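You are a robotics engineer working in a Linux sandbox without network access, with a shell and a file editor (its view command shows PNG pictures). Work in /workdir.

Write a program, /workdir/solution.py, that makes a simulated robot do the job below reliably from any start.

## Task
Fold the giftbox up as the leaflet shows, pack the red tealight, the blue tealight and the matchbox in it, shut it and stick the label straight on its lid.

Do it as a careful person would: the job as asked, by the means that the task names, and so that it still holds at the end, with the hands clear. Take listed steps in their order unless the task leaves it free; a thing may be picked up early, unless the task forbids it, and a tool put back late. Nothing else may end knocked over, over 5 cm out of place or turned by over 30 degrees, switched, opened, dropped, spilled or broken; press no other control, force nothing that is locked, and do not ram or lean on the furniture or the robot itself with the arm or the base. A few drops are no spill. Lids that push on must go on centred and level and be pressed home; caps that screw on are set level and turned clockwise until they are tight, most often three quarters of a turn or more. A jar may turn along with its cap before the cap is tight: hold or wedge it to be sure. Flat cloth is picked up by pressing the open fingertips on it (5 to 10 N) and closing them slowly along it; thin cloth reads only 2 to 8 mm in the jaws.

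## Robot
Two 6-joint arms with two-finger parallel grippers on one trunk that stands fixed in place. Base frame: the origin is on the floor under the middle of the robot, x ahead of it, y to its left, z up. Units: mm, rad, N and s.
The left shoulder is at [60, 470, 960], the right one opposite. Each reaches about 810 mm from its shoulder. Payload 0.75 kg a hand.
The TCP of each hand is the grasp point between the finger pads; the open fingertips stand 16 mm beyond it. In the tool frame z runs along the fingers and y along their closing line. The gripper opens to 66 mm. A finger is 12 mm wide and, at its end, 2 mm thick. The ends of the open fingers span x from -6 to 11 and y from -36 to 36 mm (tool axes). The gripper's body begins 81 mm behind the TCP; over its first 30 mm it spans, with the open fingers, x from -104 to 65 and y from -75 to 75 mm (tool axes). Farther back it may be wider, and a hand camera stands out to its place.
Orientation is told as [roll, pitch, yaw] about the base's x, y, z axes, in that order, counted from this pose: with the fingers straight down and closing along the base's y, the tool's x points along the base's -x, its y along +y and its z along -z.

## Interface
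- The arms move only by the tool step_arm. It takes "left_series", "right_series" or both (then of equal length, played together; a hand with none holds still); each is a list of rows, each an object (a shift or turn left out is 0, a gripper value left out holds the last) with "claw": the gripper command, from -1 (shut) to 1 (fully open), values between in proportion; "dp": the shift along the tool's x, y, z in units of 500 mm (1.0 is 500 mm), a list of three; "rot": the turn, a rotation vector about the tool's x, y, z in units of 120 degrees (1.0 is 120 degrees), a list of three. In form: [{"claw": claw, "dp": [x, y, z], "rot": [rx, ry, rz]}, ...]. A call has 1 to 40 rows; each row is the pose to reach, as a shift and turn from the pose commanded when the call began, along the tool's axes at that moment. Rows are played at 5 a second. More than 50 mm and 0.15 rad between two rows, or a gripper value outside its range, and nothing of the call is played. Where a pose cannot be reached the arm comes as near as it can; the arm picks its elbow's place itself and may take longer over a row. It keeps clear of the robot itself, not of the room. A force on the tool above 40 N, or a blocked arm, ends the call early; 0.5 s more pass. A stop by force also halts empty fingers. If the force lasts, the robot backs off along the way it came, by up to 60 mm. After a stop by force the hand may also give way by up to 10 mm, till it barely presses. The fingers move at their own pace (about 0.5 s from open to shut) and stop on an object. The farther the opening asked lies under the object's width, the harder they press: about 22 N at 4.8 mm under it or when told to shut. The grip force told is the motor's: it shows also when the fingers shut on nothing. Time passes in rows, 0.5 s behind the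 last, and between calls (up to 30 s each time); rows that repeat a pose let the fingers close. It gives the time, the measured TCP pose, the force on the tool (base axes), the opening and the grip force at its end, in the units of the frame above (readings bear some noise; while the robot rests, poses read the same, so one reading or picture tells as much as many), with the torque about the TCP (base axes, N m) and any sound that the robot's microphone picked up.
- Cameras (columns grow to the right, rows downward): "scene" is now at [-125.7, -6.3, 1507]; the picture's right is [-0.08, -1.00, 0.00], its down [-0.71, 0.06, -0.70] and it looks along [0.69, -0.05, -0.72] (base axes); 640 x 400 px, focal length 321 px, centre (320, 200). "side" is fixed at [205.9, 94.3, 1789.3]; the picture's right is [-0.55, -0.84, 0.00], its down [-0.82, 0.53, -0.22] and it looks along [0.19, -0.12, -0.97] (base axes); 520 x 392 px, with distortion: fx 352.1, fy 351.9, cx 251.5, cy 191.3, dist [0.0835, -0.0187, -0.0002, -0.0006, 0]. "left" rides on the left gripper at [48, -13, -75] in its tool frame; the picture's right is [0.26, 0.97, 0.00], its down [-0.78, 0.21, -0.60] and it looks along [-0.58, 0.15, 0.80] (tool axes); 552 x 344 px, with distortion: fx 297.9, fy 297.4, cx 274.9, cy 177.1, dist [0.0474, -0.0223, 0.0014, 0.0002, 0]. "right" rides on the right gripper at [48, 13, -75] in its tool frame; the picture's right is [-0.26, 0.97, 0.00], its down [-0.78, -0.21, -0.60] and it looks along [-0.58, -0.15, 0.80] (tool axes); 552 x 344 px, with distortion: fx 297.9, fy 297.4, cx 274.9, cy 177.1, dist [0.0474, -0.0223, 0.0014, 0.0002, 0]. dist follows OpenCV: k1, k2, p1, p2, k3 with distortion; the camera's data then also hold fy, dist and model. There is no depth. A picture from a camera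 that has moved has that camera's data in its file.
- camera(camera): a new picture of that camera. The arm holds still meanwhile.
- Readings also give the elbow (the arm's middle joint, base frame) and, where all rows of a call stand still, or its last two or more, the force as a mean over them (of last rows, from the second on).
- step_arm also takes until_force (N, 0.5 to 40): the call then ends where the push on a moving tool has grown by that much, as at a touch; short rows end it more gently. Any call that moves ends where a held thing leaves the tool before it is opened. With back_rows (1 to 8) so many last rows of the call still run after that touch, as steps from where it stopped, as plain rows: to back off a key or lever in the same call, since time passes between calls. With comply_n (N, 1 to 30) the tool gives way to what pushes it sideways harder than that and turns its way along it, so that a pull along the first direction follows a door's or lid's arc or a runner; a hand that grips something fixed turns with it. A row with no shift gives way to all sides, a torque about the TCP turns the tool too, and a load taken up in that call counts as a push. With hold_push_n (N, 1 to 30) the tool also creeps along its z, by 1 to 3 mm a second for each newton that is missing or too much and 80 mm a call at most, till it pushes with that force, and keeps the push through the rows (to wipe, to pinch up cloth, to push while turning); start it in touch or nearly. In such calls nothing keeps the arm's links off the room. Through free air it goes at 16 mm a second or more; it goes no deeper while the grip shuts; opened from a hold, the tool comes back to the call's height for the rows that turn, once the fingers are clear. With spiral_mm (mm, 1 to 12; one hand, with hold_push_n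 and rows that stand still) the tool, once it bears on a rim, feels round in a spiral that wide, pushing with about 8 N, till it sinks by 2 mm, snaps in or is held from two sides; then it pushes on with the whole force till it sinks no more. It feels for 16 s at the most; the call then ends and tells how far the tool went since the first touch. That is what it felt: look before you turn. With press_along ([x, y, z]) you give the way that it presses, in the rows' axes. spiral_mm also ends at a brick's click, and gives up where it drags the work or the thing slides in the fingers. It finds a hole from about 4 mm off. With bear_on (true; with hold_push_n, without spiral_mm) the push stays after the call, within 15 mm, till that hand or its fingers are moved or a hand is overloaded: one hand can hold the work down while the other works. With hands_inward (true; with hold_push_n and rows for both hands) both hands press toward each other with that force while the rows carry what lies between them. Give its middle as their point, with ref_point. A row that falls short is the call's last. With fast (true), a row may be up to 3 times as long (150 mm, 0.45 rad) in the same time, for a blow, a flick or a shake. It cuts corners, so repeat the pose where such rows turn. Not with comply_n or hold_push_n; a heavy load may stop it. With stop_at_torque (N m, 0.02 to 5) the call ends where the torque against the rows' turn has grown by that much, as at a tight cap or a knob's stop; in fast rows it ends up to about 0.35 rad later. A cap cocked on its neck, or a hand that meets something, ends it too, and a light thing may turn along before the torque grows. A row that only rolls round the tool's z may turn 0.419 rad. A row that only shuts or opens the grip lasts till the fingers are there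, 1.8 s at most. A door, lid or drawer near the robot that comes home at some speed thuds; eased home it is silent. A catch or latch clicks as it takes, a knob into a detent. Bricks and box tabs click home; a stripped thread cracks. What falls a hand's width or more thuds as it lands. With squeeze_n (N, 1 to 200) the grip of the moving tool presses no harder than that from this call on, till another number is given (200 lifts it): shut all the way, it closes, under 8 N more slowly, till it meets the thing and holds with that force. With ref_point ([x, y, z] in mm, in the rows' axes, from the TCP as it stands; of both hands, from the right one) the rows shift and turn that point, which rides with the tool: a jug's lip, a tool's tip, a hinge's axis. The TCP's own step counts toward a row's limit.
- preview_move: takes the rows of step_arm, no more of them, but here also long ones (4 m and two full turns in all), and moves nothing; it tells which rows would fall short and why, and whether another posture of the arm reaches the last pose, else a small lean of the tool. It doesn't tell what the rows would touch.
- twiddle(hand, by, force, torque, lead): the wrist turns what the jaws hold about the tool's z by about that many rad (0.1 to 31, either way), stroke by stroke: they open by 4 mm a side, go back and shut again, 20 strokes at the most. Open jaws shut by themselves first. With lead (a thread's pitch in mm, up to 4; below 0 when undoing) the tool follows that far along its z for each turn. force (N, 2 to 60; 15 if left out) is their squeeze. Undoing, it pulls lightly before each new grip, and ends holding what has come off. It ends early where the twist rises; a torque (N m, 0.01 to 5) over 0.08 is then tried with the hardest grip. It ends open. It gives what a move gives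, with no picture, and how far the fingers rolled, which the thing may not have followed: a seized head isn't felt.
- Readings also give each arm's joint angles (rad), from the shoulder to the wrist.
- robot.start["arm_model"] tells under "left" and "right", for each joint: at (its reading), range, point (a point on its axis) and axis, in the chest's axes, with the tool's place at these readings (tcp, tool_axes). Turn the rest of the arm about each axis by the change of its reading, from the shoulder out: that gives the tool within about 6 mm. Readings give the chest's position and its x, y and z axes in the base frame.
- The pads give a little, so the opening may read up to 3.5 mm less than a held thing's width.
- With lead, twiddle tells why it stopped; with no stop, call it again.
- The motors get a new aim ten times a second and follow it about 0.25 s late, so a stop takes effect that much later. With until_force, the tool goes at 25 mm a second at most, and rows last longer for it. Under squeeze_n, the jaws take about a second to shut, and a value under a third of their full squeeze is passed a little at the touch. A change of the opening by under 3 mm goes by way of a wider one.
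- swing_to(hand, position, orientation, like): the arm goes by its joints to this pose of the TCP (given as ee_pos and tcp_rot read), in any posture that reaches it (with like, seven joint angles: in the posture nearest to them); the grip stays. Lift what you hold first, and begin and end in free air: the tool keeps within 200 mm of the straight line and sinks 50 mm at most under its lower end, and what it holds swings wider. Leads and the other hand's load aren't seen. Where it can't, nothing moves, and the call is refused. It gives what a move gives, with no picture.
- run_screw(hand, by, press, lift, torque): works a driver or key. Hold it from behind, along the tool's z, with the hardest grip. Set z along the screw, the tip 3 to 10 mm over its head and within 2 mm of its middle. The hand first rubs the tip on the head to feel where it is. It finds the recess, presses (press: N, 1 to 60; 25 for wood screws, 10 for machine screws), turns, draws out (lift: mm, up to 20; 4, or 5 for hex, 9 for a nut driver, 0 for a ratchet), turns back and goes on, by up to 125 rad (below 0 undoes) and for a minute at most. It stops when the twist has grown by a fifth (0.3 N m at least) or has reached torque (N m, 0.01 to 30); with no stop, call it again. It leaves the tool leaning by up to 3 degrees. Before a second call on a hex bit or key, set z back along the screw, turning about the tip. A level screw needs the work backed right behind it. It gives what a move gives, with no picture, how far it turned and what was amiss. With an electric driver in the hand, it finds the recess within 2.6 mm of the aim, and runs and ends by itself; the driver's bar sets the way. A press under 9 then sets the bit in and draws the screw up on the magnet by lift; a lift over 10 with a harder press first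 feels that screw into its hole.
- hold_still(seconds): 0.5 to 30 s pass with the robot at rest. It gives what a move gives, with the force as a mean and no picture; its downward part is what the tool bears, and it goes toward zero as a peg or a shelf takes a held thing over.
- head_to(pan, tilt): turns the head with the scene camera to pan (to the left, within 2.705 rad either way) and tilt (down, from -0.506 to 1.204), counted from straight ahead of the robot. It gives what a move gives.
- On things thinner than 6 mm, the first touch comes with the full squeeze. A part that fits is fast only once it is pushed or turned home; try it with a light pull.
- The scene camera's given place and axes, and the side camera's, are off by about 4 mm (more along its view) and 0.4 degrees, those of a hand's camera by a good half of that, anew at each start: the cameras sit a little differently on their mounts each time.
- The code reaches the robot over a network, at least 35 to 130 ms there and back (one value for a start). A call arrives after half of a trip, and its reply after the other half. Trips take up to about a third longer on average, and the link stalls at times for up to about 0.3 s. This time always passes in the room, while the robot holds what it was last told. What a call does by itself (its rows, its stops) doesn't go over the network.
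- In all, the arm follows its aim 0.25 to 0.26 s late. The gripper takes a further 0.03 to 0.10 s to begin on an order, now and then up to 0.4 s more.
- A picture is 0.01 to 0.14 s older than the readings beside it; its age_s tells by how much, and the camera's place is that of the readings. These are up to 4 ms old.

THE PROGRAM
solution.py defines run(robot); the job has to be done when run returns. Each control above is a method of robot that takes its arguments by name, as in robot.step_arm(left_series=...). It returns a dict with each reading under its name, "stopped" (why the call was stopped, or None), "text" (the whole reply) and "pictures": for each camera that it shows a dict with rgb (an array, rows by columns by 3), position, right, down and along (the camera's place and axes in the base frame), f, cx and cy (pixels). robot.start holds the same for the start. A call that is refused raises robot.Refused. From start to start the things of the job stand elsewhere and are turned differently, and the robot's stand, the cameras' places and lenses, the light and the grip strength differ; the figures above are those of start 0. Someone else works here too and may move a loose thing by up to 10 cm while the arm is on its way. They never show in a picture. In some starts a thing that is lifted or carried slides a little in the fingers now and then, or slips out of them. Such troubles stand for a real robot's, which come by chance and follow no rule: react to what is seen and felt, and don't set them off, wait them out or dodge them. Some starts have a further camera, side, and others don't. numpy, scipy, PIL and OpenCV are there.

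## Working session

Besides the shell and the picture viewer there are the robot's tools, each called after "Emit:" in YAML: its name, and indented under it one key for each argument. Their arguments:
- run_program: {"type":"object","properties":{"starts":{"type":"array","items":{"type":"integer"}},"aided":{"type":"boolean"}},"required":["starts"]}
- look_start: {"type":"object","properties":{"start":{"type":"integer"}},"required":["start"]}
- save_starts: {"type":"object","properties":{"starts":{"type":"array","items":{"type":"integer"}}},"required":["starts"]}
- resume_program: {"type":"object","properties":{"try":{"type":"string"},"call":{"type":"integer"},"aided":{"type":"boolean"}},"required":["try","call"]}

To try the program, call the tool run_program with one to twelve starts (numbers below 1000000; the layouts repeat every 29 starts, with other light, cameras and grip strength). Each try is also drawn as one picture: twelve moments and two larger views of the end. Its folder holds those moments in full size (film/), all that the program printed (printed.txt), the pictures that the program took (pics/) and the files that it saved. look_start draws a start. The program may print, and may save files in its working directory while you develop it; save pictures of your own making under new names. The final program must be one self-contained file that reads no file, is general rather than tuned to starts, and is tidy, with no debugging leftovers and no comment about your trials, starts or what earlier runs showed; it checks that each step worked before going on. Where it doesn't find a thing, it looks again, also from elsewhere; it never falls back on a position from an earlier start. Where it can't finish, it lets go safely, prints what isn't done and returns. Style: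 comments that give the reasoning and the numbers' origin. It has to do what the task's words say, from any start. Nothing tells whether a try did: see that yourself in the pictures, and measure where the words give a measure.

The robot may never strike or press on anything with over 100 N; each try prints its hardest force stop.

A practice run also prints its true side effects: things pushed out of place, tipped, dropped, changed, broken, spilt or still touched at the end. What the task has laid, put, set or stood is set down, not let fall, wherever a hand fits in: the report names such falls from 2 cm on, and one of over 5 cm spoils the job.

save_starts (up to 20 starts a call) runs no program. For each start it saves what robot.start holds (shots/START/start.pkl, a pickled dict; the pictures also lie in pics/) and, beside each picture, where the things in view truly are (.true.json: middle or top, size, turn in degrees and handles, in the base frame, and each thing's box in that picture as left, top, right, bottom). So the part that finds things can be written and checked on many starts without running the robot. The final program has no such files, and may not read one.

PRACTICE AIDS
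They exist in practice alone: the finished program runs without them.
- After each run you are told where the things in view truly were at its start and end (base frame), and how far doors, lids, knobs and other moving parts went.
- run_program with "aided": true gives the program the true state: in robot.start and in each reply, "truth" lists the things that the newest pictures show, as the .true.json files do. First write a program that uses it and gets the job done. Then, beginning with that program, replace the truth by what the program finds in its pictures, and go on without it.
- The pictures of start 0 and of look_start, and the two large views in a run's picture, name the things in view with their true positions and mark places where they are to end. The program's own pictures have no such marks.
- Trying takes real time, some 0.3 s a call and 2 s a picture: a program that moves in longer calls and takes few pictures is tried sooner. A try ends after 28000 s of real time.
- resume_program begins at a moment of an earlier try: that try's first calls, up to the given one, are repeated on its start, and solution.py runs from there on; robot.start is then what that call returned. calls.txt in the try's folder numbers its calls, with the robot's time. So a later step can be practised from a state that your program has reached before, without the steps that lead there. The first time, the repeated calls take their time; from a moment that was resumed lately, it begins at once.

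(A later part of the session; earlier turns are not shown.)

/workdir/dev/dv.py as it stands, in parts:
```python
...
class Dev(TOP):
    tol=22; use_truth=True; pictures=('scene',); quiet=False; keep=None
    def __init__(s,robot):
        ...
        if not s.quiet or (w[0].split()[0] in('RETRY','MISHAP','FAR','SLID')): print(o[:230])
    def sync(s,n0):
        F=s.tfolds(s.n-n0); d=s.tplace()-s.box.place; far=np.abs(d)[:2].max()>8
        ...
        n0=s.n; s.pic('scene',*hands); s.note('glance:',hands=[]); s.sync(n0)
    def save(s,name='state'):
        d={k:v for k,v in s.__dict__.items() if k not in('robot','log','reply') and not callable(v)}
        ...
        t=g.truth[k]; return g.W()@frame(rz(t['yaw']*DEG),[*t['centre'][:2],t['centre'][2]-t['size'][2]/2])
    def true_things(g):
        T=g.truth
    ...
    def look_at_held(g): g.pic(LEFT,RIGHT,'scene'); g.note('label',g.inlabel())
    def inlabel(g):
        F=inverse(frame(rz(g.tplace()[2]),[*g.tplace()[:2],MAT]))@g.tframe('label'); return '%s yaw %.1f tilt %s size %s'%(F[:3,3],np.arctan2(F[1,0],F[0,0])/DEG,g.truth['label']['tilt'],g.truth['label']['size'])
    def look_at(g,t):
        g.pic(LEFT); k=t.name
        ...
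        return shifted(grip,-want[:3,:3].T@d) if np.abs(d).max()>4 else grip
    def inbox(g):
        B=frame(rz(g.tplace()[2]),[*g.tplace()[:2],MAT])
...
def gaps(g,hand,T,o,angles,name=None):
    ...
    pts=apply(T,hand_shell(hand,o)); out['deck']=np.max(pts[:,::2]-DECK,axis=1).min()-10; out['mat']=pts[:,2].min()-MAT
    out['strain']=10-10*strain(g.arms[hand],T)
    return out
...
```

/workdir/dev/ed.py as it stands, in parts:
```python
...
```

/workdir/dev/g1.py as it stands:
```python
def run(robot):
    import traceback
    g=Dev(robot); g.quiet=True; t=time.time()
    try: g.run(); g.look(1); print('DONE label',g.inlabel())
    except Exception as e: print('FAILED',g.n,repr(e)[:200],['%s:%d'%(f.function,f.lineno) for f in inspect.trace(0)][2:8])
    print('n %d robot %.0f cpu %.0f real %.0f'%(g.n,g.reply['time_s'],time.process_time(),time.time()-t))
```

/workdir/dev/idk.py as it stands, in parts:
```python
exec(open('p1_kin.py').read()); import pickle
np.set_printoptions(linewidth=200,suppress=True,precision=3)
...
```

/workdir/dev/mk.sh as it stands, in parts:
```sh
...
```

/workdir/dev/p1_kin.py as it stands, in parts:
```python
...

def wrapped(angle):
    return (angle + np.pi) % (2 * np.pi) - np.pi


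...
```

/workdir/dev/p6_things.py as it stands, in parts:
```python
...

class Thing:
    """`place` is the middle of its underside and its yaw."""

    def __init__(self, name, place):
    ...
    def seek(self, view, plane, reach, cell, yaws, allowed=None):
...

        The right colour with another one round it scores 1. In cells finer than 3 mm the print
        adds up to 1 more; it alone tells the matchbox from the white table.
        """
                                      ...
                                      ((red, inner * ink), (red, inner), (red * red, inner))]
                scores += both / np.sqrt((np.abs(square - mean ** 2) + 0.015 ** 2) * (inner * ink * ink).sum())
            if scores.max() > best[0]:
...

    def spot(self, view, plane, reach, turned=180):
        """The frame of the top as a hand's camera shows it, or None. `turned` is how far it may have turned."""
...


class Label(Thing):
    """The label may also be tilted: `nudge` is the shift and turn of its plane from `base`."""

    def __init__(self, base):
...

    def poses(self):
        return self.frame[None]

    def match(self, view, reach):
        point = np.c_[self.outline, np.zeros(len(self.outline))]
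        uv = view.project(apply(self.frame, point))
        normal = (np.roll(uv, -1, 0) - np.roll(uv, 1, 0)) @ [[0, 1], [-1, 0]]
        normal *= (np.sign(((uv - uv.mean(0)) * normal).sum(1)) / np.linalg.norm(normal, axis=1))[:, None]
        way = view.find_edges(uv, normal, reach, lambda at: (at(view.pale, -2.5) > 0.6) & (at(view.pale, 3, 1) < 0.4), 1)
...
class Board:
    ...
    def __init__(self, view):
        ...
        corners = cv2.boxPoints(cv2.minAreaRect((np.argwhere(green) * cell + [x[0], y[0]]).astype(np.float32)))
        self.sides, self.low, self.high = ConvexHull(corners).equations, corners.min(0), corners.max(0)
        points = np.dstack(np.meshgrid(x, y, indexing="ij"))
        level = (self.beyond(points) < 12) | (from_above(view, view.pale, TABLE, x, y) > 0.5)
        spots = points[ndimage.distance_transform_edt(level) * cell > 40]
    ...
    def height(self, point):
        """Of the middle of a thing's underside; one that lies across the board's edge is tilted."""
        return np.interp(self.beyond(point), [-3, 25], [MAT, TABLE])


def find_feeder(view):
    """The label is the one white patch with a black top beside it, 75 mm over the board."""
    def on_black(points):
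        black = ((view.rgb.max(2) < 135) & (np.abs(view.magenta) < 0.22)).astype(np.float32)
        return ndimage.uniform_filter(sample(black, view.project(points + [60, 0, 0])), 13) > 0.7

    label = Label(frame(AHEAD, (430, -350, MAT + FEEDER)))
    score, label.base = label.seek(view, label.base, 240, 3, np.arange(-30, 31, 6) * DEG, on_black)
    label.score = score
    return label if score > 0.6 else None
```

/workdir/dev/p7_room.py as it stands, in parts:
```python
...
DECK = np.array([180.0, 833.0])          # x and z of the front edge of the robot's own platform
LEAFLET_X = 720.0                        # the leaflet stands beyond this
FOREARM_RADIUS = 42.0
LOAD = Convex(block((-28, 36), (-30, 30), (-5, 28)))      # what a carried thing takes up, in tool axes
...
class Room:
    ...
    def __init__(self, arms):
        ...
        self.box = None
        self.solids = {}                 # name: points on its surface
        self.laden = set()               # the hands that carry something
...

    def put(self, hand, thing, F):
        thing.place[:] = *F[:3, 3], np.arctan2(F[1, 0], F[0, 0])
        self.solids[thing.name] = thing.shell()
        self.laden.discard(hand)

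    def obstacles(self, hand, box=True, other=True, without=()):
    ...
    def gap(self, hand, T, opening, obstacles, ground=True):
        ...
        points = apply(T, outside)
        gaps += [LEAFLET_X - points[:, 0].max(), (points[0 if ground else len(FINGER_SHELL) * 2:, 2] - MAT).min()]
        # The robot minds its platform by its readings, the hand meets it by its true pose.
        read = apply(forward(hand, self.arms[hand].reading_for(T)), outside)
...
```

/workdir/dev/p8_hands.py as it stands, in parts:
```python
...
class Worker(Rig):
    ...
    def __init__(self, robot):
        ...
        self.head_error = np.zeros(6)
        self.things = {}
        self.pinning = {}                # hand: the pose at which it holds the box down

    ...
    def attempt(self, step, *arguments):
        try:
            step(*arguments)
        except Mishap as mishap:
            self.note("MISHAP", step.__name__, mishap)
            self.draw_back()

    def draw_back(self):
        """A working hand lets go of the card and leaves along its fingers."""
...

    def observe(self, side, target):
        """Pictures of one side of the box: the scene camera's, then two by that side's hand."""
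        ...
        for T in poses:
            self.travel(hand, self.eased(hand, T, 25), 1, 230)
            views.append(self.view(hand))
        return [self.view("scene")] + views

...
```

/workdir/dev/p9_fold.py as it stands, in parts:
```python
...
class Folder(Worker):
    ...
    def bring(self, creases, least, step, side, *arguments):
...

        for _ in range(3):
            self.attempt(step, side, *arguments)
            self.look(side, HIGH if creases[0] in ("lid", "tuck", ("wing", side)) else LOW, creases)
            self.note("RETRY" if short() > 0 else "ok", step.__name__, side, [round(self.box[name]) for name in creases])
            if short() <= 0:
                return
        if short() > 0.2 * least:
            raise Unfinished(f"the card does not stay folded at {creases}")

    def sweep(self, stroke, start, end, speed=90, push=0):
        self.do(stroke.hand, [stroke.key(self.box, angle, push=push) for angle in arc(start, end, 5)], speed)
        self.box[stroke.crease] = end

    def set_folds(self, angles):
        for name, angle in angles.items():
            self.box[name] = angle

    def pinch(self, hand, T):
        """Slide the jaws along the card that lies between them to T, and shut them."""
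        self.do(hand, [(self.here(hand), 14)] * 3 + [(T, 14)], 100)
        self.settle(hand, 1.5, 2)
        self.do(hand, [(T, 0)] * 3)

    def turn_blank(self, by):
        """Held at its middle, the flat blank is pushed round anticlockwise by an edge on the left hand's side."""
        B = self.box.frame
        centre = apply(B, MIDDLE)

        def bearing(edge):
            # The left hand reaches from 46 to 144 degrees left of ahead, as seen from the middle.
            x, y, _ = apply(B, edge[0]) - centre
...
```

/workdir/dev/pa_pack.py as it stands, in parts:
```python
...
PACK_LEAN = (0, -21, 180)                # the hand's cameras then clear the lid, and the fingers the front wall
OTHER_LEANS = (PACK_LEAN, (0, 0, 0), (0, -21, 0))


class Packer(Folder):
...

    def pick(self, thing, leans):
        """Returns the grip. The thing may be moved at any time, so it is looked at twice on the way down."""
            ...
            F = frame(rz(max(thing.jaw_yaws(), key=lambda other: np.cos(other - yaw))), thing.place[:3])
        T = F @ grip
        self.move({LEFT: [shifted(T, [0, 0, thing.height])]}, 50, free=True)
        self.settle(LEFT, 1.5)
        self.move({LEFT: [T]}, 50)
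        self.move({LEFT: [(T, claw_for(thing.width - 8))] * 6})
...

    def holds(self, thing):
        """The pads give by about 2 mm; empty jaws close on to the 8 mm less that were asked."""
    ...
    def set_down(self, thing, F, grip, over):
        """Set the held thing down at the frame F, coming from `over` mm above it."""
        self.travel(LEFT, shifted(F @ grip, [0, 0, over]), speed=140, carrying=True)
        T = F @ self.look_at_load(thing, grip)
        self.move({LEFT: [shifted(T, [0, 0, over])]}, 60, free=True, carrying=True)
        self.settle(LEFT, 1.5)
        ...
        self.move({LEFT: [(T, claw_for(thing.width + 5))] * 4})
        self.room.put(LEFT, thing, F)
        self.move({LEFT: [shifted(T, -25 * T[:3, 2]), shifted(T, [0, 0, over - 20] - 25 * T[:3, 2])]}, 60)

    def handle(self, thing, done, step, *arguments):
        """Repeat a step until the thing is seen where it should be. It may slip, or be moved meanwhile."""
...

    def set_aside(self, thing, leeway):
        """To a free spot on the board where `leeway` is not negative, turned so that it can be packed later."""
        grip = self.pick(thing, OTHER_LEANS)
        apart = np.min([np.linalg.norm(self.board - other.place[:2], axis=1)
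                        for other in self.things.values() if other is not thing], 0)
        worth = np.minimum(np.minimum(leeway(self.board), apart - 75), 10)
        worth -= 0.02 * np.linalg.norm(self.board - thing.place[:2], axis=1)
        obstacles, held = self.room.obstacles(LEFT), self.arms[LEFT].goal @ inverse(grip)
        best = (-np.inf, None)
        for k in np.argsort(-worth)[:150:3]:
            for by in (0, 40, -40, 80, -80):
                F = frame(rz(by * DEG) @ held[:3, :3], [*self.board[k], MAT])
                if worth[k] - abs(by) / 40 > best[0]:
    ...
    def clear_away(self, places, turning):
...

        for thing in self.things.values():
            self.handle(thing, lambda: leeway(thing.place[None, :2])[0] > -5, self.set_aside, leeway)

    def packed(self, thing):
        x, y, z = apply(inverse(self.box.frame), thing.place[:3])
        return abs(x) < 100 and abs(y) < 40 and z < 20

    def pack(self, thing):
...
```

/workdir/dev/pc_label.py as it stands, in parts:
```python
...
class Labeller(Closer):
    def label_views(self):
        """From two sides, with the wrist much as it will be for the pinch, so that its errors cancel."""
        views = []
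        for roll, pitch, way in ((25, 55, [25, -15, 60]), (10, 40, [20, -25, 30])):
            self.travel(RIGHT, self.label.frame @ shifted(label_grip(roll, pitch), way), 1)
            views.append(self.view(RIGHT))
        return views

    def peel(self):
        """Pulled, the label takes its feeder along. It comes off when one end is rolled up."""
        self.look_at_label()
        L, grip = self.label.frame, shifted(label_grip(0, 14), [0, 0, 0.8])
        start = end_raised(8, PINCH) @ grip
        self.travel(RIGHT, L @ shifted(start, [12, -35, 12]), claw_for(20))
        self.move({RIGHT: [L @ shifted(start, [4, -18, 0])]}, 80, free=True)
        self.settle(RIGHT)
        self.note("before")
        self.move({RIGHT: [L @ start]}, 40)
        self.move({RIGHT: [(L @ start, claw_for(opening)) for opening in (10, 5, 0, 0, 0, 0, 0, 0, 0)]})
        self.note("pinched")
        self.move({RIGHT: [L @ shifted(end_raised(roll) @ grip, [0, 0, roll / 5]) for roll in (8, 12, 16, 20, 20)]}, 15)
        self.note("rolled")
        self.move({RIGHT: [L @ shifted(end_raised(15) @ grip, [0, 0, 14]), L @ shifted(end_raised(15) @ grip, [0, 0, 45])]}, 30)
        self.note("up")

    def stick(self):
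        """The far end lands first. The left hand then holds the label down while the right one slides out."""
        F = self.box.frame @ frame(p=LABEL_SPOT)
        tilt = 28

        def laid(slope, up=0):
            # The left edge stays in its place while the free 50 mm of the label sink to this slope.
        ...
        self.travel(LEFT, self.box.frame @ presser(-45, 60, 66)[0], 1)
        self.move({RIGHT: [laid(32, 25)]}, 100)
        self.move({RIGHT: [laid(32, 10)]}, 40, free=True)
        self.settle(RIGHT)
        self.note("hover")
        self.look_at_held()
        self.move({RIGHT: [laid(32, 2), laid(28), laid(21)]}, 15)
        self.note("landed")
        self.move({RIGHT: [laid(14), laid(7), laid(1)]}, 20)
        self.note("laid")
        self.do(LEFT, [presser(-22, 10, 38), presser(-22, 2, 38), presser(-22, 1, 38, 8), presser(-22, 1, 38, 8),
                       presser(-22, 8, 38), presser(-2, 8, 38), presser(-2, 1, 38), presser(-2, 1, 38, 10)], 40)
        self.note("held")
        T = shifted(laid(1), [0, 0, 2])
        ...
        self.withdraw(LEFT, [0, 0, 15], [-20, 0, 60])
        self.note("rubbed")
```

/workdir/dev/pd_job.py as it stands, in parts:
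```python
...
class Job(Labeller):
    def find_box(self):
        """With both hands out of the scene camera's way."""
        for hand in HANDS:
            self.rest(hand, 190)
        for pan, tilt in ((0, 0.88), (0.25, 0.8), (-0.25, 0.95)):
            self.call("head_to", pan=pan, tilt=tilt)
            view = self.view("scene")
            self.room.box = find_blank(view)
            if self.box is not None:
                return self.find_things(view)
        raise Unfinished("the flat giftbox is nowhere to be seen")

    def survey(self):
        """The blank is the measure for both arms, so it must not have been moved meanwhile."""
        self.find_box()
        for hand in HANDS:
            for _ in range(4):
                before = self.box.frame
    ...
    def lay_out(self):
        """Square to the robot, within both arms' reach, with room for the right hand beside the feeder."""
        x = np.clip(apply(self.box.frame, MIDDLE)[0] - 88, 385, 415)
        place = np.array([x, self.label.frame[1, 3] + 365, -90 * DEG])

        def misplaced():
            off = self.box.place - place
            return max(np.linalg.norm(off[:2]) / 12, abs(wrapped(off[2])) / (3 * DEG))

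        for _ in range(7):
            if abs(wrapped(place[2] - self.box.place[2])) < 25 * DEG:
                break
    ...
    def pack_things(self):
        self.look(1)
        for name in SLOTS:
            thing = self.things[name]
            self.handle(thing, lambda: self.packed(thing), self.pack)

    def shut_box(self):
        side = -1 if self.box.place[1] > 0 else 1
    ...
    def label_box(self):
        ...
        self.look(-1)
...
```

```bash
cd /workdir/dev; cat > edt.py <<'E'
exec(open('ed.py').read())
e=Ed('p6_things.py')
e.rep('''

class Thing:''','''# A thing counts as seen from this score on; where it is not, the best scores are about 0.15 lower.
LEAST_SCORE = {RED: 0.55, BLUE: 0.55, MATCHBOX: 1.45, LABEL: 1.1}


class Thing:''')
e.rep("adds up to 1 more;","adds up to 1.5 more;")
e.rep("scores += both /","scores += 1.5 * both /")
e.between("    def spot(self","\n\nclass Label",'''    def spot(self, view, plane, reach, turned=180, ground=None):
        """The frame of the top as a hand's camera shows it, or None.

        `turned` is how far it may have turned, and `ground` tells the height of what it stands on.
        """
        _, top = self.seek(view, plane, reach, 2, np.arange(-turned, turned + 1, 10) * DEG)
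        if ground is not None:
            eye, middle = view.place()[:3, 3], top[:3, 3]
            top[:3, 3] = eye + (middle - eye) * (ground(middle) + self.height - eye[2]) / (middle[2] - eye[2])
        score, top = self.seek(view, top, 5, 1, np.arange(-8, 9, 2) * DEG)
        self.score = score
        return top if score > LEAST_SCORE[self.name] else None
''')
e.rep('''    def poses(self):
        return self.frame[None]
''','''    def poses(self):
        return self.frame[None]

    def feeder(self):
        """Points on the feeder that the label lies on, and on the label itself."""
        F = frame(rz(heading(self.frame)), [*self.frame[:2, 3], MAT])
        return apply(F, np.vstack([shell((-60, 60), (-7, 111), (0, FEEDER)), shell((-38, 38), (-31, 0), (70, 77))]))
''')
e.rep('''        self.sides, self.low, self.high = ConvexHull(corners).equations, corners.min(0), corners.max(0)
''','''        self.sides, self.low, self.high = ConvexHull(corners).equations, corners.min(0), corners.max(0)
        self.left_part = np.array([(self.low[0] + self.high[0]) / 2, self.high[1] - 190, MAT])
''')
e.rep('''        return np.interp(self.beyond(point), [-3, 25], [MAT, TABLE])
''','''        return np.interp(self.beyond(point), [-3, 25], [MAT, TABLE])

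    def sight(self, thing, view):
        """The frame of a thing's underside as the scene camera shows it, or None.

        From there the matchbox is a white patch, which cannot be told from the table beyond the board.
        """
        score, top = thing.seek(view, frame(p=self.left_part + [0, 0, thing.height]), 320, 3, np.arange(0, 180, 10) * DEG,
                                lambda points: self.beyond(points) < (130 if thing.round else 15))
        thing.score = score
        top[2, 3] = self.height(top[:3, 3])
        return top if score > (0.55 if thing.round else 0.65) else None
''')
e=Ed('p1_kin.py'); print(e.s[e.s.index('def wrapped'):][:400] if 'def wrapped' in e.s else 'no')
e.rep("def wrapped(",'''def heading(T):
    """Where a frame's x axis points, seen from above."""
    return np.arctan2(T[1, 0], T[0, 0])


def wrapped(''')

e=Ed('p7_room.py')
e.rep("LEAFLET_X = 720.0                        # the leaflet stands beyond this\n","")
e.rep('''        self.solids = {} ''','''        self.leaflet = np.inf            # x of the leaflet's foot; it leans back by 45 degrees or more
        self.solids = {} ''')
e.rep('''    def put(self, hand, thing, F):
        thing.place[:] = *F[:3, 3], np.arctan2(F[1, 0], F[0, 0])
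        self.solids[thing.name] = thing.shell()
        self.laden.discard(hand)
''','''    def put(self, thing, F):
        thing.place[:] = *F[:3, 3], heading(F)
        self.solids[thing.name] = thing.shell()
''')
e.rep('''        gaps += [LEAFLET_X - points[:, 0].max(), (points[0 if ground else len(FINGER_SHELL) * 2:, 2] - MAT).min()]
''','''        body = points[2 * len(FINGER_SHELL):]
        gaps += [(self.leaflet - body[:, 0] + body[:, 2] - TABLE).min(), (points if ground else body)[:, 2].min() - MAT]
''')

e=Ed('p8_hands.py')
e.rep('''        self.things = {}
''','''        self.board, self.label, self.things = None, None, {}
''')
e.rep('''            self.travel(hand, self.eased(hand, T, 25), 1, 230)
            views.append(self.view(hand))
''','''            views.append(self.view_from(hand, T, 25))
''')
e.rep('''    def observe(self''','''    def view_from(self, hand, T, margin):
        """A picture by the open hand from about T. If the hand is stopped on its way, it looks from there."""
        self.attempt(self.travel, hand, self.eased(hand, T, margin), 1, 230)
        return self.view(hand)

    def observe(self''')

e=Ed('pa_pack.py')
e.rep("OTHER_LEANS = (PACK_LEAN, (0, 0, 0), (0, -21, 0))\n",'''OTHER_LEANS = (PACK_LEAN, (0, 0, 0), (0, -21, 0), (0, -35, 180))
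SEARCH = ((0, 0), (110, 0), (110, 150), (0, 170), (-110, 150), (-110, 0))     # from the board's left part
''')
e.between("    def pick(self","    def holds",'''    def seen(self, thing, view, around=None):
        """Whether the left hand's picture shows the thing; its place is then brought up to date."""
        around = thing.place[:3] if around is None else around
        top = thing.spot(view, frame(p=around + [0, 0, thing.height]), 130, ground=self.board.height)
        if top is not None:
            self.room.put(thing, shifted(top, [0, 0, -thing.height]))
        return top is not None

    def sighted(self, thing, view):
        """Likewise for the scene camera's picture."""
        F = self.board.sight(thing, view)
        if F is not None:
            self.room.put(thing, F)
        return F is not None

    def find(self, thing):
        """Look where the thing should be, then with the scene camera, then by hand all over its side of the table."""
        def seen_at(point):
            T = frame(AHEAD, point + [0, 0, 110]) @ thing.grip(PACK_LEAN)
            return self.seen(thing, self.view_from(LEFT, T, 15), point)

        if seen_at(thing.place[:3].copy()):
            return
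        self.attempt(self.rest, LEFT, 190)
        if self.sighted(thing, self.view("scene")) and seen_at(thing.place[:3].copy()):
            return
        points = [self.board.left_part + [x, y, 0] for x, y in SEARCH] + [self.box.frame[:3, 3]]
        if not any(seen_at(point) for point in points):
            raise Unfinished(f"the {thing.name} is nowhere to be seen")

    def pick(self, thing, leans):
        """Returns the grip. The thing may be moved at any time, so it is looked at twice on the way down."""
        free, yaw, lean = self.best_grip(thing, leans)
        grip, F = thing.grip(lean), frame(rz(yaw), thing.place[:3])
        for last in (False, True):
            T = shifted(F @ grip, [0, 0, thing.height + 8]) if last else self.eased(LEFT, F @ grip @ frame(p=(20, 0, -62)), 8)
            self.travel(LEFT, T, claw_for(thing.opening), without=[thing.name] * last)
            seen = self.seen(thing, self.view(LEFT))
            turned = min(wrapped(thing.jaw_yaws() - yaw), key=abs) * (not thing.round)
            if not seen or np.linalg.norm(thing.place[:2] - F[:2, 3]) > (6 if last else 25) or abs(turned) > 20 * DEG:
                raise Mishap(f"the {thing.name} has moved")
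            yaw += turned
            F = frame(rz(yaw), thing.place[:3])
        T = F @ grip
        self.move({LEFT: [shifted(T, [0, 0, thing.height])]}, 50, free=True)
        self.settle(LEFT, 1.5)
        self.move({LEFT: [T]}, 50)
        self.move({LEFT: [(T, claw_for(thing.width - 8))] * 6})
        self.note("gripped", thing.name, "free %.0f" % free)
        if not self.holds(thing):
            raise Mishap(f"the {thing.name} is not between the pads")
        self.room.lift(LEFT, thing)
        self.load = thing, F, grip
        self.move({LEFT: [shifted(T, [0, 0, 25])]}, 70, carrying=True)
        return grip

''')
e.between("        T = F @ self.look_at_load(thing, grip)","        self.settle(LEFT, 1.5)\n        self.note(\"over\")","        T = F @ grip\n")
e.rep('''        self.travel(LEFT, shifted(F @ grip, [0, 0, over]), speed=140, carrying=True)
        T = F @ grip
''','''        T = F @ grip
        self.travel(LEFT, shifted(T, [0, 0, over]), speed=140, carrying=True)
''')
e.rep("        self.room.put(LEFT, thing, F)\n","        self.room.laden.clear()\n        self.room.put(thing, F)\n")
e.between("    def handle(self","    def set_aside",'''    def put_back(self):
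        """After a mishap, a thing that is still held goes back to where it was taken from."""
        if self.room.laden:
            self.wait(1)                 # jaws that have lost their load close on
            if self.holds(self.load[0]):
                self.attempt(self.set_down, *self.load, 25)
            self.room.laden.clear()

    def handle(self, thing, done, step, *arguments):
        """Repeat a step until the thing is seen where it should be. It may slip, or be moved meanwhile."""
        for _ in range(5):
            if not done():
                self.attempt(step, thing, *arguments)
                self.put_back()
                self.find(thing)

''')
e.rep('''        """To a free spot on the board where''','''        """To a free spot where''')
e.rep('''        apart = np.min([np.linalg.norm(self.board - other.place[:2], axis=1)
                        for other in self.things.values() if other is not thing], 0)
        worth = np.minimum(np.minimum(leeway(self.board), apart - 75), 10)
        worth -= 0.02 * np.linalg.norm(self.board - thing.place[:2], axis=1)
''','''        spots = self.board.spots
        apart = np.min([np.linalg.norm(spots - other.place[:2], axis=1) for other in self.things.values() if other is not thing], 0)
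        worth = np.minimum(np.minimum(leeway(spots), apart - 75), 10) - 0.02 * np.linalg.norm(spots - thing.place[:2], axis=1)
''')
e.rep("np.argsort(-worth)[:150:3]","np.argsort(-worth)[:300:5]")
e.rep("[*self.board[k], MAT])","[*spots[k], self.board.height(spots[k])])")
e.rep('''    def packed(self, thing):
        x, y, z = apply(inverse(self.box.frame), thing.place[:3])
        return abs(x) < 100 and abs(y) < 40 and z < 20
''','''    def packed(self, thing, leeway=200):
        x, y, _ = apply(inverse(self.box.frame), thing.place[:3])
        return abs(x) < 100 and abs(y) < 30 and abs(x - SLOTS[thing.name]) < leeway
''')

e=Ed('pc_label.py')
e.between("    def label_views","        L, grip =",'''    def label_views(self):
        """From two sides, with the wrist much as it will be for the pinch, so that its errors cancel."""
        views = []
        for roll, pitch, way in ((25, 55, [25, -15, 60]), (10, 40, [20, -25, 30])):
            self.travel(RIGHT, self.label.frame @ shifted(label_grip(roll, pitch), way), 1)
            views.append(self.view(RIGHT))
        return views

    def sight_label(self, view):
        label = find_feeder(view)
        if label is not None:
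            self.label, self.room.solids["feeder"] = label, label.feeder()
        return label is not None

    def look_at_label(self):
        """By hand where it was last seen; failing that, with the scene camera first."""
        for _ in range(3):
            before = self.label.frame
            if self.label.find(self.label_views(), 110, 1.5):
                self.room.solids["feeder"] = self.label.feeder()
                if np.linalg.norm((self.label.frame - before)[:3, 3]) < 20:
                    return
            else:
                self.rest(RIGHT, 190)
                self.sight_label(self.view("scene"))
        raise Unfinished("there is no label to be seen on the feeder")

    def peel(self):
        """Pulled, the label takes its feeder along. It comes off when one end is rolled up."""
        self.look_at_label()
''')
e.between("        self.move({RIGHT: [L @ shifted(end_raised(roll) @ grip","    def stick",'''        for most in (20, 27, 34):
            self.move({RIGHT: [L @ shifted(end_raised(roll) @ grip, [0, 0, roll / 5]) for roll in (*arc(4, most, 5), most)]}, 15)
            self.note("rolled")
            self.move({RIGHT: [L @ shifted(end_raised(15) @ grip, [0, 0, 16])]}, 30)
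            self.note("off")
            # Tilting the feeder takes 13 N; with the label alone the hand reads about 4 N.
            if self.arms[RIGHT].force[2] > -11:
                return self.move({RIGHT: [L @ shifted(end_raised(15) @ grip, [0, 0, 45])]}, 60)
        self.move({RIGHT: [L @ start]}, 20)
        raise Mishap("the label does not come off")

    def label_error(self, expected, reach, tilt):
        """The label in the left hand's picture, near a frame in box axes: its left edge's middle and its yaw, or None."""
        label = Label(self.box.frame @ expected)
        if not label.find([self.view(LEFT)], reach, tilt):
            return None
        F = inverse(self.box.frame) @ label.frame
        return apply(F, [-label.width / 2, 0, 0])[:2] - LABEL_SPOT[:2] + [label.width / 2, 0], heading(F)

''')
e.rep('''        self.move({RIGHT: [laid(32, 25)]}, 100)
        self.move({RIGHT: [laid(32, 10)]}, 40, free=True)
        self.settle(RIGHT)
        self.note("hover")
        self.look_at_held()
''','''        self.move({RIGHT: [laid(32, 25)]}, 100)
        for _ in range(3):
            self.move({RIGHT: [laid(32, 10)]}, 40, free=True)
            self.settle(RIGHT)
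            # The label stays in the pads' plane, except that it droops by some 6 degrees.
            error = self.label_error(inverse(self.box.frame) @ self.arms[RIGHT].pose @ inverse(label_grip()) @ end_raised(6), 25, 5)
            self.note("hover", error)
            if error is None or (np.abs(error[0]).max() < 3 and abs(error[1]) < 2 * DEG):
                break
            edge = frame(p=LABEL_SPOT - [37.5, 0, 0])
            F = self.box.frame @ edge @ frame(rz(-error[1])) @ frame(p=[*-error[0], 0]) @ inverse(self.box.frame @ edge) @ F
''')
e.rep('''        self.note("rubbed")
''','''        self.note("rubbed")

    def check_label(self):
        T = self.box.frame @ frame(p=LABEL_SPOT) @ frame(orient(*mirrored(VIEW_LEANS[1], -1))) @ frame(p=(35, 0, -110))
        self.travel(LEFT, self.eased(LEFT, T, 20), 1)
        error = self.label_error(frame(p=LABEL_SPOT), 70, 2)
        self.note("final label", error)
        if error is None or np.abs(error[0]).max() > 12 or abs(error[1]) > 8 * DEG:
            raise Unfinished("the label is not seen to lie straight in its place")
''')

e=Ed('pd_job.py')
e.between("    def find_box","    def survey",'''    def find_box(self):
        """The blank and all else, with both hands out of the scene camera's way."""
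        for hand in HANDS:
            self.rest(hand, 190)
        for pan, tilt in ((0, 0.88), (-0.25, 0.95), (0.25, 0.8)):
            self.call("head_to", pan=pan, tilt=tilt)
            view = self.view("scene")
            box = find_blank(view)
            if box is not None and (self.sight_label(view) or self.label is not None):
                self.room.box, self.board = box, self.board or Board(view)
                self.room.leaflet = self.board.high[0] + 40
                for name in SLOTS:
                    self.sighted(self.things.setdefault(name, Thing(name, [*self.board.left_part, 0])), view)
                return
        raise Unfinished("the flat giftbox and the label's feeder are not both to be seen")

''')
e.rep('''        x = np.clip(apply(self.box.frame, MIDDLE)[0] - 88, 385, 415)
        place = np.array([x, self.label.frame[1, 3] + 365, -90 * DEG])
''','''        place = np.array([np.clip(self.board.low[0] + 92, 385, 420), max(self.label.frame[1, 3] + 380, 0), -90 * DEG])
''')
e.rep("np.linalg.norm(off[:2]) / 12","np.linalg.norm(off[:2]) / 11")
e.rep('''        for _ in range(7):
''','''        for thing in self.things.values():
            if thing.name not in self.room.solids:
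                self.find(thing)
        for _ in range(7):
''')
e.between("        for name in SLOTS:\n            thing = self.things[name]","    def shut_box",'''        for thing in self.things.values():
            self.handle(thing, lambda: self.packed(thing, 14), self.pack)
            if not self.packed(thing):
                raise Unfinished(f"the {thing.name} could not be packed")

''')
e.between("        self.peel()",None,'''        for _ in range(3):
            if self.attempt(self.peel):
                break
        else:
            raise Unfinished("the label could not be taken from its feeder")
        self.stick()
        self.check_label()

    def let_go(self):
        """Whatever has happened, nothing stays in the hands and both go clear."""
        self.put_back()
        self.draw_back()
        for hand in HANDS:
            self.attempt(self.rest, hand)

    def run(self):
        """Returns what is not done."""
        steps = [(self.survey, "finding the things"), (self.lay_out, "laying out the blank"),
                 (self.raise_walls, "raising the walls"), (self.fold_ears, "folding the ears in"),
                 (self.fold_sides, "folding the side walls"), (self.pack_things, "packing"),
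                 (self.shut_box, "shutting the box"), (self.label_box, "labelling")]
        try:
            while steps:
                steps[0][0]()
                del steps[0]
        except (Unfinished, Mishap) as trouble:
            return f"{', '.join(name for _, name in steps)} ({trouble})"
        finally:
            self.let_go()
''')
e=Ed('p8_hands.py')
e.rep('''        try:
            step(*arguments)
        except Mishap as mishap:
            self.note("MISHAP", step.__name__, mishap)
            self.draw_back()
''','''        """Returns whether the step ran through."""
        try:
            step(*arguments)
            return True
        except Mishap as mishap:
            self.note("MISHAP", step.__name__, mishap)
            self.draw_back()
            return False
''')

e=Ed('dv.py')
e.rep("use_truth=True","use_truth=False")
e.between("    def sync(s,n0)","    def save(",'''    def sync(s,n0,what):
        F=s.tfolds(s.n-n0); d=s.tplace()-s.box.place; d=np.r_[d[:2],wrapped(d[2])/DEG]
        bad=' '.join('%s %.0f/%.0f'%(n,s.box[n],a) for n,a in F.items() if abs(s.box[n]-a)>6 and a>-8 and not('ear' in n[0] and s.box['outer',n[1]]>70))
        s.note('FAR' if np.abs(d).max()>5 or bad else what,bad,hands=[]); s.save()
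    def look(s,side,target=LOW,doubtful=()):
        s.looking=dict(side=side,target=target,doubtful=doubtful,first=s.n)
        n0=s.n; super().look(side,target,doubtful); s.sync(n0,'look:')
    def glance(s,*hands):
        s.looking=dict(side=0,target=None,doubtful=(),first=s.n)
        n0=s.n; super().glance(*hands); s.sync(n0,'glance:')
''')
e.between("    def true_things","    def inlabel",'''    def find_box(g):
        super().find_box()
        t=g.truth['giftbox']; g.pivot=np.r_[t['centre'][:2],0]; g.offset=g.box.place-[*t['centre'][:2],t['yaw']*DEG]; g.offset[2]=(g.offset[2]+np.pi)%(2*np.pi)-np.pi
        g.note('offset',g.offset*[1,1,1/DEG],'board',g.board.low,g.board.high,'label',g.label.frame[:3,3]-g.tframe('label')[:3,3],*[g.terr(t) for t in g.things.values()]); g.save()
    def terr(g,t):
        if t.name not in g.truth: return t.name+' ?'
        F=g.tframe(t.name); return '%s %.2f d%s%s'%(t.name[:3],getattr(t,'score',0),t.place[:3]-F[:3,3],'' if t.round else ' y%.0f'%(wrapped(2*(t.place[3]-heading(F)-np.pi/2))/2/DEG))
    def seen(g,t,view,around=None):
        r=super().seen(t,view,around); g.note('seen' if r else 'FAR unseen',g.terr(t),'tilt',g.truth.get(t.name,{}).get('tilt'),hands=[]); g.save(); return r
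    def look_at_label(g):
        super().look_at_label(); F=inverse(g.tframe('label'))@g.label.frame; g.note('label err',F[:3,3],turn_of(F[:3,:3])/DEG,g.label.score)
    def label_error(g,*a):
        r=super().label_error(*a); g.note('label true',g.inlabel()); return r
''')
e.between("    def look_at(g,t)","    def inbox","")
open('g1.py','w').write('''def run(robot):
    g=Dev(robot); g.quiet=True; t=time.time()
    try: r=g.run(); print('UNDONE '+r if r else 'DONE',g.n)
    except Exception as e: print('CRASH',g.n,repr(e)[:200],['%s:%d'%(f.function,f.lineno) for f in inspect.trace(0)][2:8])
    print('n %d robot %.0f cpu %.0f real %.0f'%(g.n,g.reply['time_s'],time.process_time(),time.time()-t))
''')
E
python3 edt.py; grep -n "room.put\|look_at\b\|look_at(\|LEAFLET\|taken_from" p*.py dv.py dry.py; cat dry.py
```

```text
def wrapped(angle):
    return (angle + np.pi) % (2 * np.pi) - np.pi


def unit(v):
    v = np.asarray(v, float)
    return v / np.linalg.norm(v)


# ---------------------------------------------------------------- the arms' geometry
# Link lengths and joint directions are those of robot.start["arm_model"].

DOWN = np.diag([-1.0, 1.0, -1.0])        # tool axes at roll = pitch = yaw = 0
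FLANGE = np
pa_pack.py:36:            self.room.put(thing, shifted(top, [0, 0, -thing.height]))
pa_pack.py:43:            self.room.put(thing, F)
pa_pack.py:102:        self.room.put(thing, F)
exec(open('/workdir/dev/lib.py').read())
SKIP=('move','do','sweep','approach','withdraw','travel','pin','press','unpin','pinch','tilt','<module>','dry','script','rest','<lambda>','play')
class Dry(Dev):
    """kinematic dry run: worst strain and gaps by step"""
    rows=0
    def call(s,name,**k): s.rows+=5*k.get('seconds',0); return s.reply
    def swing(s,h,T,push=None): s.arms[h].goal=T; s.arms[h].adrift=False
    def settle(s,*a,**k): s.rows+=4
    def view(s,c): pass
    def look(s,side,target=LOW,doubtful=()): s.observe(side,target)
    def glance(s,*a): pass
    def note(s,*a,**k):
        if a[0] in('MISHAP','RETRY'): print(a)
    def play(s,paths,*a,**k):
        f=sys._getframe(1); names=[]
        while f: names.append((f.f_code.co_name,f.f_lineno)); f=f.f_back
        step=[n for n in names if n[0] not in SKIP]
        tag='%s:%d'%step[0]+(' %s:%d'%step[2]+' %s:%d'%step[3] if step[0][0]=='observe' and len(step)>3 else '') if step else 'top'
        trav=any(n[0]=='travel' for n in names); s.rows+=2.5+max(map(len,paths.values()))
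        for h,path in paths.items():
            for T,c,_ in path[::2]+path[-1:]:
                G=gaps(s,h,T,33*(c+1),s.box.angles)
                for n,d in G.items():
                    if n in PANELS and not (trav or s.boxgaps): continue
                    if n=='mat' or 'unpin' in [q[0] for q in names]: continue
                    if d<(5 if n=='strain' else 4 if n in PANELS else s.limit):
                        k=(tag,h[0],n); s.worst[k]=min(s.worst.get(k,99),d)
            a=s.arms[h]; a.goal,a.claw,a.push=path[-1]; a.q=a.reading_for(a.goal)
def dry(script,x,y,limit=10,boxgaps=False,feeder=305,yaw=-90):
    class Fake: Refused=KeyError
    f=Fake(); f.start=pickle.load(open('/workdir/shots/4/start.pkl','rb')); g=Dry(f); g.limit=limit; g.boxgaps=boxgaps
    g.room.box=Box((x,y,yaw*DEG))
    for a in g.arms.values(): a.adrift=False
    g.label=types.SimpleNamespace(frame=frame(AHEAD,(x+54,y-feeder-60,823)))
    g.room.solids['feeder']=apply(frame(AHEAD,(x+54,y-feeder-60,MAT)),np.vstack([shell((-60,60),(-7,111),(0,75)),shell((-38,38),(-31,0),(70,77))]))
    for h in HANDS: g.rest(h)
    g.worst={}; t=time.process_time(); script(g)
    print((x,y),'time %.0f cpu %.0f'%(g.rows/5,time.process_time()-t),'; '.join('%s %s %s %.0f'%(*k,d) for k,d in g.worst.items()))
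    return g
```

```bash
cd /workdir/dev; cat > edt.py <<'E'
exec(open('ed.py').read())
e=Ed('p7_room.py')
e.rep("it leans back by 45 degrees or more","it rises from there by about 0.6 to 1")
e.rep("(self.leaflet - body[:, 0] + body[:, 2] - TABLE).min()","(body[:, 2] - TABLE - 0.6 * (body[:, 0] - self.leaflet)).min()")
e=Ed('pd_job.py'); e.rep("self.board.high[0] + 40","self.board.high[0] + 45")
e=Ed('pa_pack.py')
e.rep('''            T = frame(AHEAD, point + [0, 0, 110]) @ thing.grip(PACK_LEAN)
''','''            T = frame(AHEAD @ orient(*PACK_LEAN), point) @ frame(p=(55, 0, -140))
''')
e=Ed('dv.py')
e.rep("    out['strain']=","    out['leaflet']=(pts[48*2:,2]-TABLE-.6*(pts[48*2:,0]-g.room.leaflet)).min()\n    out['strain']=")
e.rep("    def label_error(g","""    def peel(g):
        super().peel(); l=Label(g.label.frame); r=l.find([g.view(RIGHT)],8,1.5); g.note('left on feeder',r,l.score)
    def label_error(g""")
e=Ed('dry.py')
e.rep("    def glance(s,*a): pass\n","    def glance(s,*a): pass\n    def seen(s,*a): return True\n    def holds(s,*a): return True\n    def look_at_label(s): s.label_views()\n    def label_error(s,*a): return np.zeros(2),0\n    def peel(s): Labeller.peel(s)\n")
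e.rep("    for h in HANDS: g.rest(h)\n","    g.room.leaflet=leaflet\n    for h in HANDS: g.rest(h)\n").rep("yaw=-90)","yaw=-90,leaflet=555)")
E
python3 edt.py; cat > t8.py <<'E'
exec(open('dry.py').read())
def script(g):
    g.bring([("top", -1), ("inner", -1)], 25, g.crease_flap, -1); g.drag_blank(g.box.place.copy())
    g.raise_walls(); g.fold_ears(); g.fold_sides()
    for n in SLOTS: g.things[n]=Thing(n,[400+len(g.things)*80,330,MAT,0]); g.room.put(g.things[n],g.things[n].frame)
    g.pack_things(); g.shut_box(); g.label_box(); g.let_go()
dry(script,380,0,feeder=320); dry(script,420,92,feeder=320,leaflet=700)
E
python3 t8.py 2>&1 | tail -20; cat > t9.py <<'E'
exec(open('vis.py').read())
idx=pickle.load(open('idx.pkl','rb'))
for f,k,c,w in idx:
    if k in('label_views','look_at_held') and c!='scene':
        d=loadview(f); g=G(d); v=d['view']
        if k=='label_views': L=Label(shifted(g.tframe('label'),[8,5,0])); r=L.find([v],110,1.5); F=inverse(g.tframe('label'))@L.frame; print(k,r,'%.2f'%L.score,F[:3,3])
        elif c=='left': L=Label(d['arms'][RIGHT].pose@inverse(label_grip())@end_raised(6)); r=L.find([v],25,5); F=inverse(d['box'].frame)@L.frame; print(k,r,'%.2f'%L.score,apply(F,[-37.5,0,0]),'%.1f'%(heading(F)/DEG))
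E
python3 t9.py
```

```text
(380, 0) time 1086 cpu 37 raise_front:288 l deck -1; raise_front:289 l deck 4; raise_front:290 l deck 8; pick:67 l matchbox 10; pick:75 l matchbox 8; pick:77 l matchbox 8; pick:78 l matchbox -4; set_down:103 l matchbox 2; pick:75 l red tealight 5; pick:77 l red tealight 4; pick:78 l red tealight -4; set_down:98 l matchbox 7; set_down:100 l matchbox 1; set_down:103 l red tealight 2; pick:75 l blue tealight 5; pick:77 l blue tealight 5; pick:78 l blue tealight -4; set_down:97 l strain 5; set_down:98 l strain 4; set_down:100 l strain 4; set_down:103 l blue tealight 2; set_down:103 l strain 5; shut:42 r other 8; shut:44 r other 8; shut:46 r other 8; peel:56 r feeder 4; peel:59 r feeder -1; peel:60 r feeder -3; peel:63 r feeder -3; peel:65 r feeder 7; stick:95 r strain -26; stick:97 r strain -28; stick:106 r strain -29; stick:108 r strain -30; stick:114 r strain -30; stick:116 r strain -30; stick:118 r strain -27; attempt:80 r strain -23
(420, 92) time 1076 cpu 39 crease_flap:221 r strain 3; hold_blank:209 r strain 1; break_wall:273 r strain -6; break_wall:280 r strain -6; raise_front:290 l strain 5; fold_ear:341 r strain 2; lock_side:390 l strain 4; pick:67 l matchbox 10; pick:75 l matchbox 8; pick:77 l matchbox 8; pick:78 l matchbox -4; set_down:103 l matchbox 2; pick:75 l red tealight 5; pick:77 l red tealight 4; pick:78 l red tealight -4; set_down:98 l matchbox 7; set_down:100 l matchbox 1; set_down:103 l red tealight 2; pick:75 l blue tealight 5; pick:77 l blue tealight 5; pick:78 l blue tealight -4; set_down:103 l blue tealight 2; shut:42 l other 8; shut:44 l other 8; shut:46 l other 8; peel:56 r feeder 4; peel:59 r feeder -1; peel:60 r feeder -3; peel:63 r feeder -3; peel:65 r feeder 7; stick:95 r strain -23; stick:97 r strain -25; stick:106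 r strain -27; stick:108 r strain -28; stick:114 r strain -28; stick:116 r strain -29; stick:118 r strain -28; attempt:80 r strain -25
label_views True 1.93 [ 0.3  0.9 -0.3]
label_views True 1.98 [ 0.6  0.8 -0.2]
look_at_held True 1.75 [-18.4   1.   55.2] 1.7
label_views True 2.02 [ 0.9 -2.7 -0.6]
label_views True 1.89 [ 0.1 -2.8 -0.4]
look_at_held True 1.82 [-21.5  -0.9  58.4] -0.5
label_views True 1.86 [ 1.8 -0.4  0.4]
label_views True 1.95 [ 2.1 -0.1  0.4]
look_at_held True 1.77 [-18.3  -0.7  55.2] 0.5
label_views True 1.84 [ 1.2 -3.3  0.3]
label_views True 1.88 [ 0.8 -3.3  0.4]
look_at_held True 1.83 [-19.3  -3.1  57.2] -0.4
label_views True 1.97 [ 0.9 -2.2 -0.6]
label_views True 1.99 [ 0.7 -2.  -0.2]
look_at_held True 1.74 [-17.6  -1.7  53.1] 0.1
label_views True 1.94 [ 2.1 -1.4  0.6]
label_views True 1.96 [ 2.1 -1.8  0.1]
look_at_held True 1.79 [-20.4  -3.5  57.3] 2.7
```

```bash
cd /workdir/dev; cat > edt.py <<'E'
exec(open('ed.py').read())
e=Ed('p6_things.py')
e.between("# A thing counts as seen","\n\nclass Thing","")
e.rep("        return top if score > LEAST_SCORE[self.name] else None","        return top if score > (0.55 if self.round else 1.42) else None      # elsewhere the best are 0.2 and 1.35")
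e=Ed('pd_job.py'); e.rep("max(self.label.frame[1, 3] + 380, 0)","np.clip(self.label.frame[1, 3] + 380, 0, 80)")
E
python3 edt.py; sed -n 8,16p p6_things.py; cat > t9.py <<'E'
exec(open('vis.py').read())
idx=pickle.load(open('idx.pkl','rb'))
os.makedirs('/tmp/w',exist_ok=True); os.chdir('/tmp/w')
g=offline(); g.rest=lambda *a:None; g.call=lambda *a,**k:None; g.save=lambda:None; g.quiet=False
seen=set(); R=[]
for f,k,c,w in idx:
    run=f.split('/')[-2]
    if k=='find_box' and run not in seen and run.startswith('098'):
        seen.add(run); d=loadview(f); g.truth=d['truth']; g.n=d['n']; g.view=lambda c:d['view']; g.board=g.label=None; g.things={}; g.find_box()
        g.quiet=True
        for f2,k2,c2,w2 in idx:
            if k2=='look_at' and f2.split('/')[-2]==run:
                d2=loadview(f2); g.truth=d2['truth']; g.offset=d2['offset']; g.pivot=d2['pivot']; g.n=d2['n']
                for t in g.things.values():
                    F=g.tframe(t.name); tip=d2['arms'][LEFT].pose[:3,3]; near=np.abs(F[:2,3]-tip[:2]).max()
                    t.place[:3]=[*tip[:2],MAT]; r=Packer.seen(g,t,d2['view']); e=np.linalg.norm(t.place[:2]-F[:2,3])
                    R.append((t.name,r,t.score,e,near))
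                    if (r and e>4) or (not r and near<30): print(f2[-26:],t.name,r,'%.2f e%.0f near %.0f'%(t.score,e,near))
        g.quiet=False
for n in SLOTS:
    A=np.array([r[1:] for r in R if r[0]==n],float); print(n,'near',np.percentile(A[A[:,3]<30][:,1:3],[0,10,50,90],axis=0).T.round(2).tolist(),'false',np.sort(A[(A[:,0]==0)][:,1])[-4:].round(2).tolist())
g.sync(g.n,'x')
E
python3 t9.py
```

```text
# Sizes and print (mm) are measured in the pictures. A print is a line that runs 3 mm within the rim,
# and some patches (middle, half size, redness): the flower and the words.
SIZES = {RED: (55, 55, 22), BLUE: (55, 55, 22), MATCHBOX: (36, 53, 16), LABEL: (75, 62, 0)}
PRINTS = {MATCHBOX: ((5.5, 0, 5.3, 5.3, 1.3), (-8.5, 0, 3, 20.5, 1)),
          LABEL: ((0, -18, 4.5, 4.5, 0.8), (0, 7.5, 24, 3.5, 1), (0, -6, 24, 1.3, 0.6))}


class Thing:
    """`place` is the middle of its underside and its yaw."""
9 offset [ 9.3  5.7 -0.1] board [ 282. -380.] [636. 394.] label [-0.9 -2.8  0. ] mat 0.74 d[-1.7  0.2  0. ] y-6 red 0.83 d[-1.6  2.4  0. ] blu 0.87 d[-5.6 -2.   0. ] t0 | 
9 offset [-0.4 14.7  0.5] board [ 234. -392.] [570. 376.] label [-1.8  0.6  0. ] mat 0.70 d[-1.5  0.3  0. ] y2 red 0.80 d[-1. -0.  0.] blu 0.82 d[1.2 0.  0. ] t0 | 
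ns/098_start1/view_449.pkl blue tealight True 0.90 e11 near 37
9 offset [ 3.4  3.8 -0. ] board [ 282. -368.] [630. 406.] label [ 0.8 -2.8  0. ] mat 0.71 d[ 0.3 -1.8  0. ] y0 red 0.81 d[-4.6  0.1  0. ] blu 0.87 d[-1.6  0.3  0. ] t0 | 
s/098_start12/view_069.pkl matchbox True 1.51 e12 near 139
9 offset [-12.9  -3.    0.1] board [ 204. -386.] [510. 382.] label [-2.6 -0.1  0. ] mat 0.82 d[ 0.3 -1.1  0. ] y2 red 0.62 d[-6.7 -8.3 -0.6] blu 0.76 d[-2.6 -2.2  0. ] t0 | 
8 offset [-4.7  3.  -0.2] board [ 220.7 -436.3] [574.8 340.5] label [ 0.5 -0.7  0. ] mat 0.86 d[-1.3  0.1  0. ] y0 red 0.80 d[-1.8 -2.4  0. ] blu 0.83 d[-0.9 -0.8  0. ] t0 | 
8 offset [-5.1  7.3  0.2] board [ 276. -422.] [612. 340.] label [-2.7  3.6  0. ] mat 0.87 d[-2.3 -2.5  0. ] y-0 red 0.63 d[-12.2  -6.   -2.1] blu 0.87 d[-2.1 -3.4  0. ] t0 | 
s/098_start18/view_054.pkl red tealight True 0.91 e26 near 43
9 offset [-1.  -4.5 -0.4] board [ 324. -368.] [666. 394.] label [2.9 3.2 0. ] mat 0.84 d[-2.8 -2.8  0. ] y2 red 0.80 d[-10.8  -5.3   0. ] blu 0.86 d[-5.9 -1.3  0. ] t0 | 
s/098_start24/view_052.pkl blue tealight True 0.79 e4 near 8
s/098_start24/view_054.pkl blue tealight True 0.74 e4 near 7
s/098_start24/view_067.pkl blue tealight True 0.93 e4 near 11
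8 offset [-9.7 -1.4  0. ] board [ 216. -506.] [558. 262.] label [ 2.6 -0.6  0. ] mat 0.71 d[-6.2  1.3  0. ] y-2 red 0.77 d[-4.2 -1.7  0. ] blu 0.83 d[0.8 0.4 0. ] t0 | 
s/098_start25/view_540.pkl red tealight True 0.87 e20 near 37
9 offset [-6.5  1.4  0. ] board [ 210. -380.] [528. 382.] label [0.3 1.6 0. ] mat 0.84 d[-0.5  0.6  0. ] y3 red 0.82 d[-4.4 -3.4  0. ] blu 0.69 d[-4.4 -2.5  1.1] t0 | 
9 offset [-1.9 11.2  0.3] board [ 322.3 -353.5] [668.8 408.7] label [-2.6  5.6  0. ] mat 0.75 d[-0.7 -5.4  0. ] y2 red 0.78 d[-6.6 -8.4  0. ] blu 0.84 d[-5.5 -4.4  0. ] t0 | 
9 offset [12.9 -5.5  0. ] board [ 228. -392.] [534. 382.] label [-1.1 -3.5  0. ] mat 0.84 d[-0.9 -0.6  0. ] y2 red 0.83 d[-2.8 -1.5  0. ] blu 0.82 d[-2.8  0.4  0. ] t0 | 
8 offset [-7.4  6.9 -0.3] board [ 270. -476.] [612. 292.] label [-1.3  3.4  0. ] mat 0.84 d[-1.6 -1.4  0. ] y-1 red 0.79 d[-2.9 -2.3  0. ] blu 0.83 d[-4.2 -2.9  0. ] t0 | 
matchbox near [[1.52, 1.98, 2.08, 2.17], [0.02, 0.38, 1.02, 2.29]] false [1.2, 1.22, 1.27, 1.41]
red tealight near [[0.83, 0.88, 0.91, 0.94], [0.5, 0.63, 1.51, 2.55]] false [0.49, 0.49, 0.51, 0.54]
blue tealight near [[0.74, 0.81, 0.9, 0.94], [0.3, 0.7, 1.57, 2.24]] false [0.44, 0.48, 0.51, 0.54]
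85 x  t0 | 
```

```bash
cd /workdir/dev; ./mk.sh g1.py; df -h /workdir | tail -1; du -sh /workdir/runs
```

```text
/dev/vda        252G  4.1G   78G   6% /
2.5G	/workdir/runs
```

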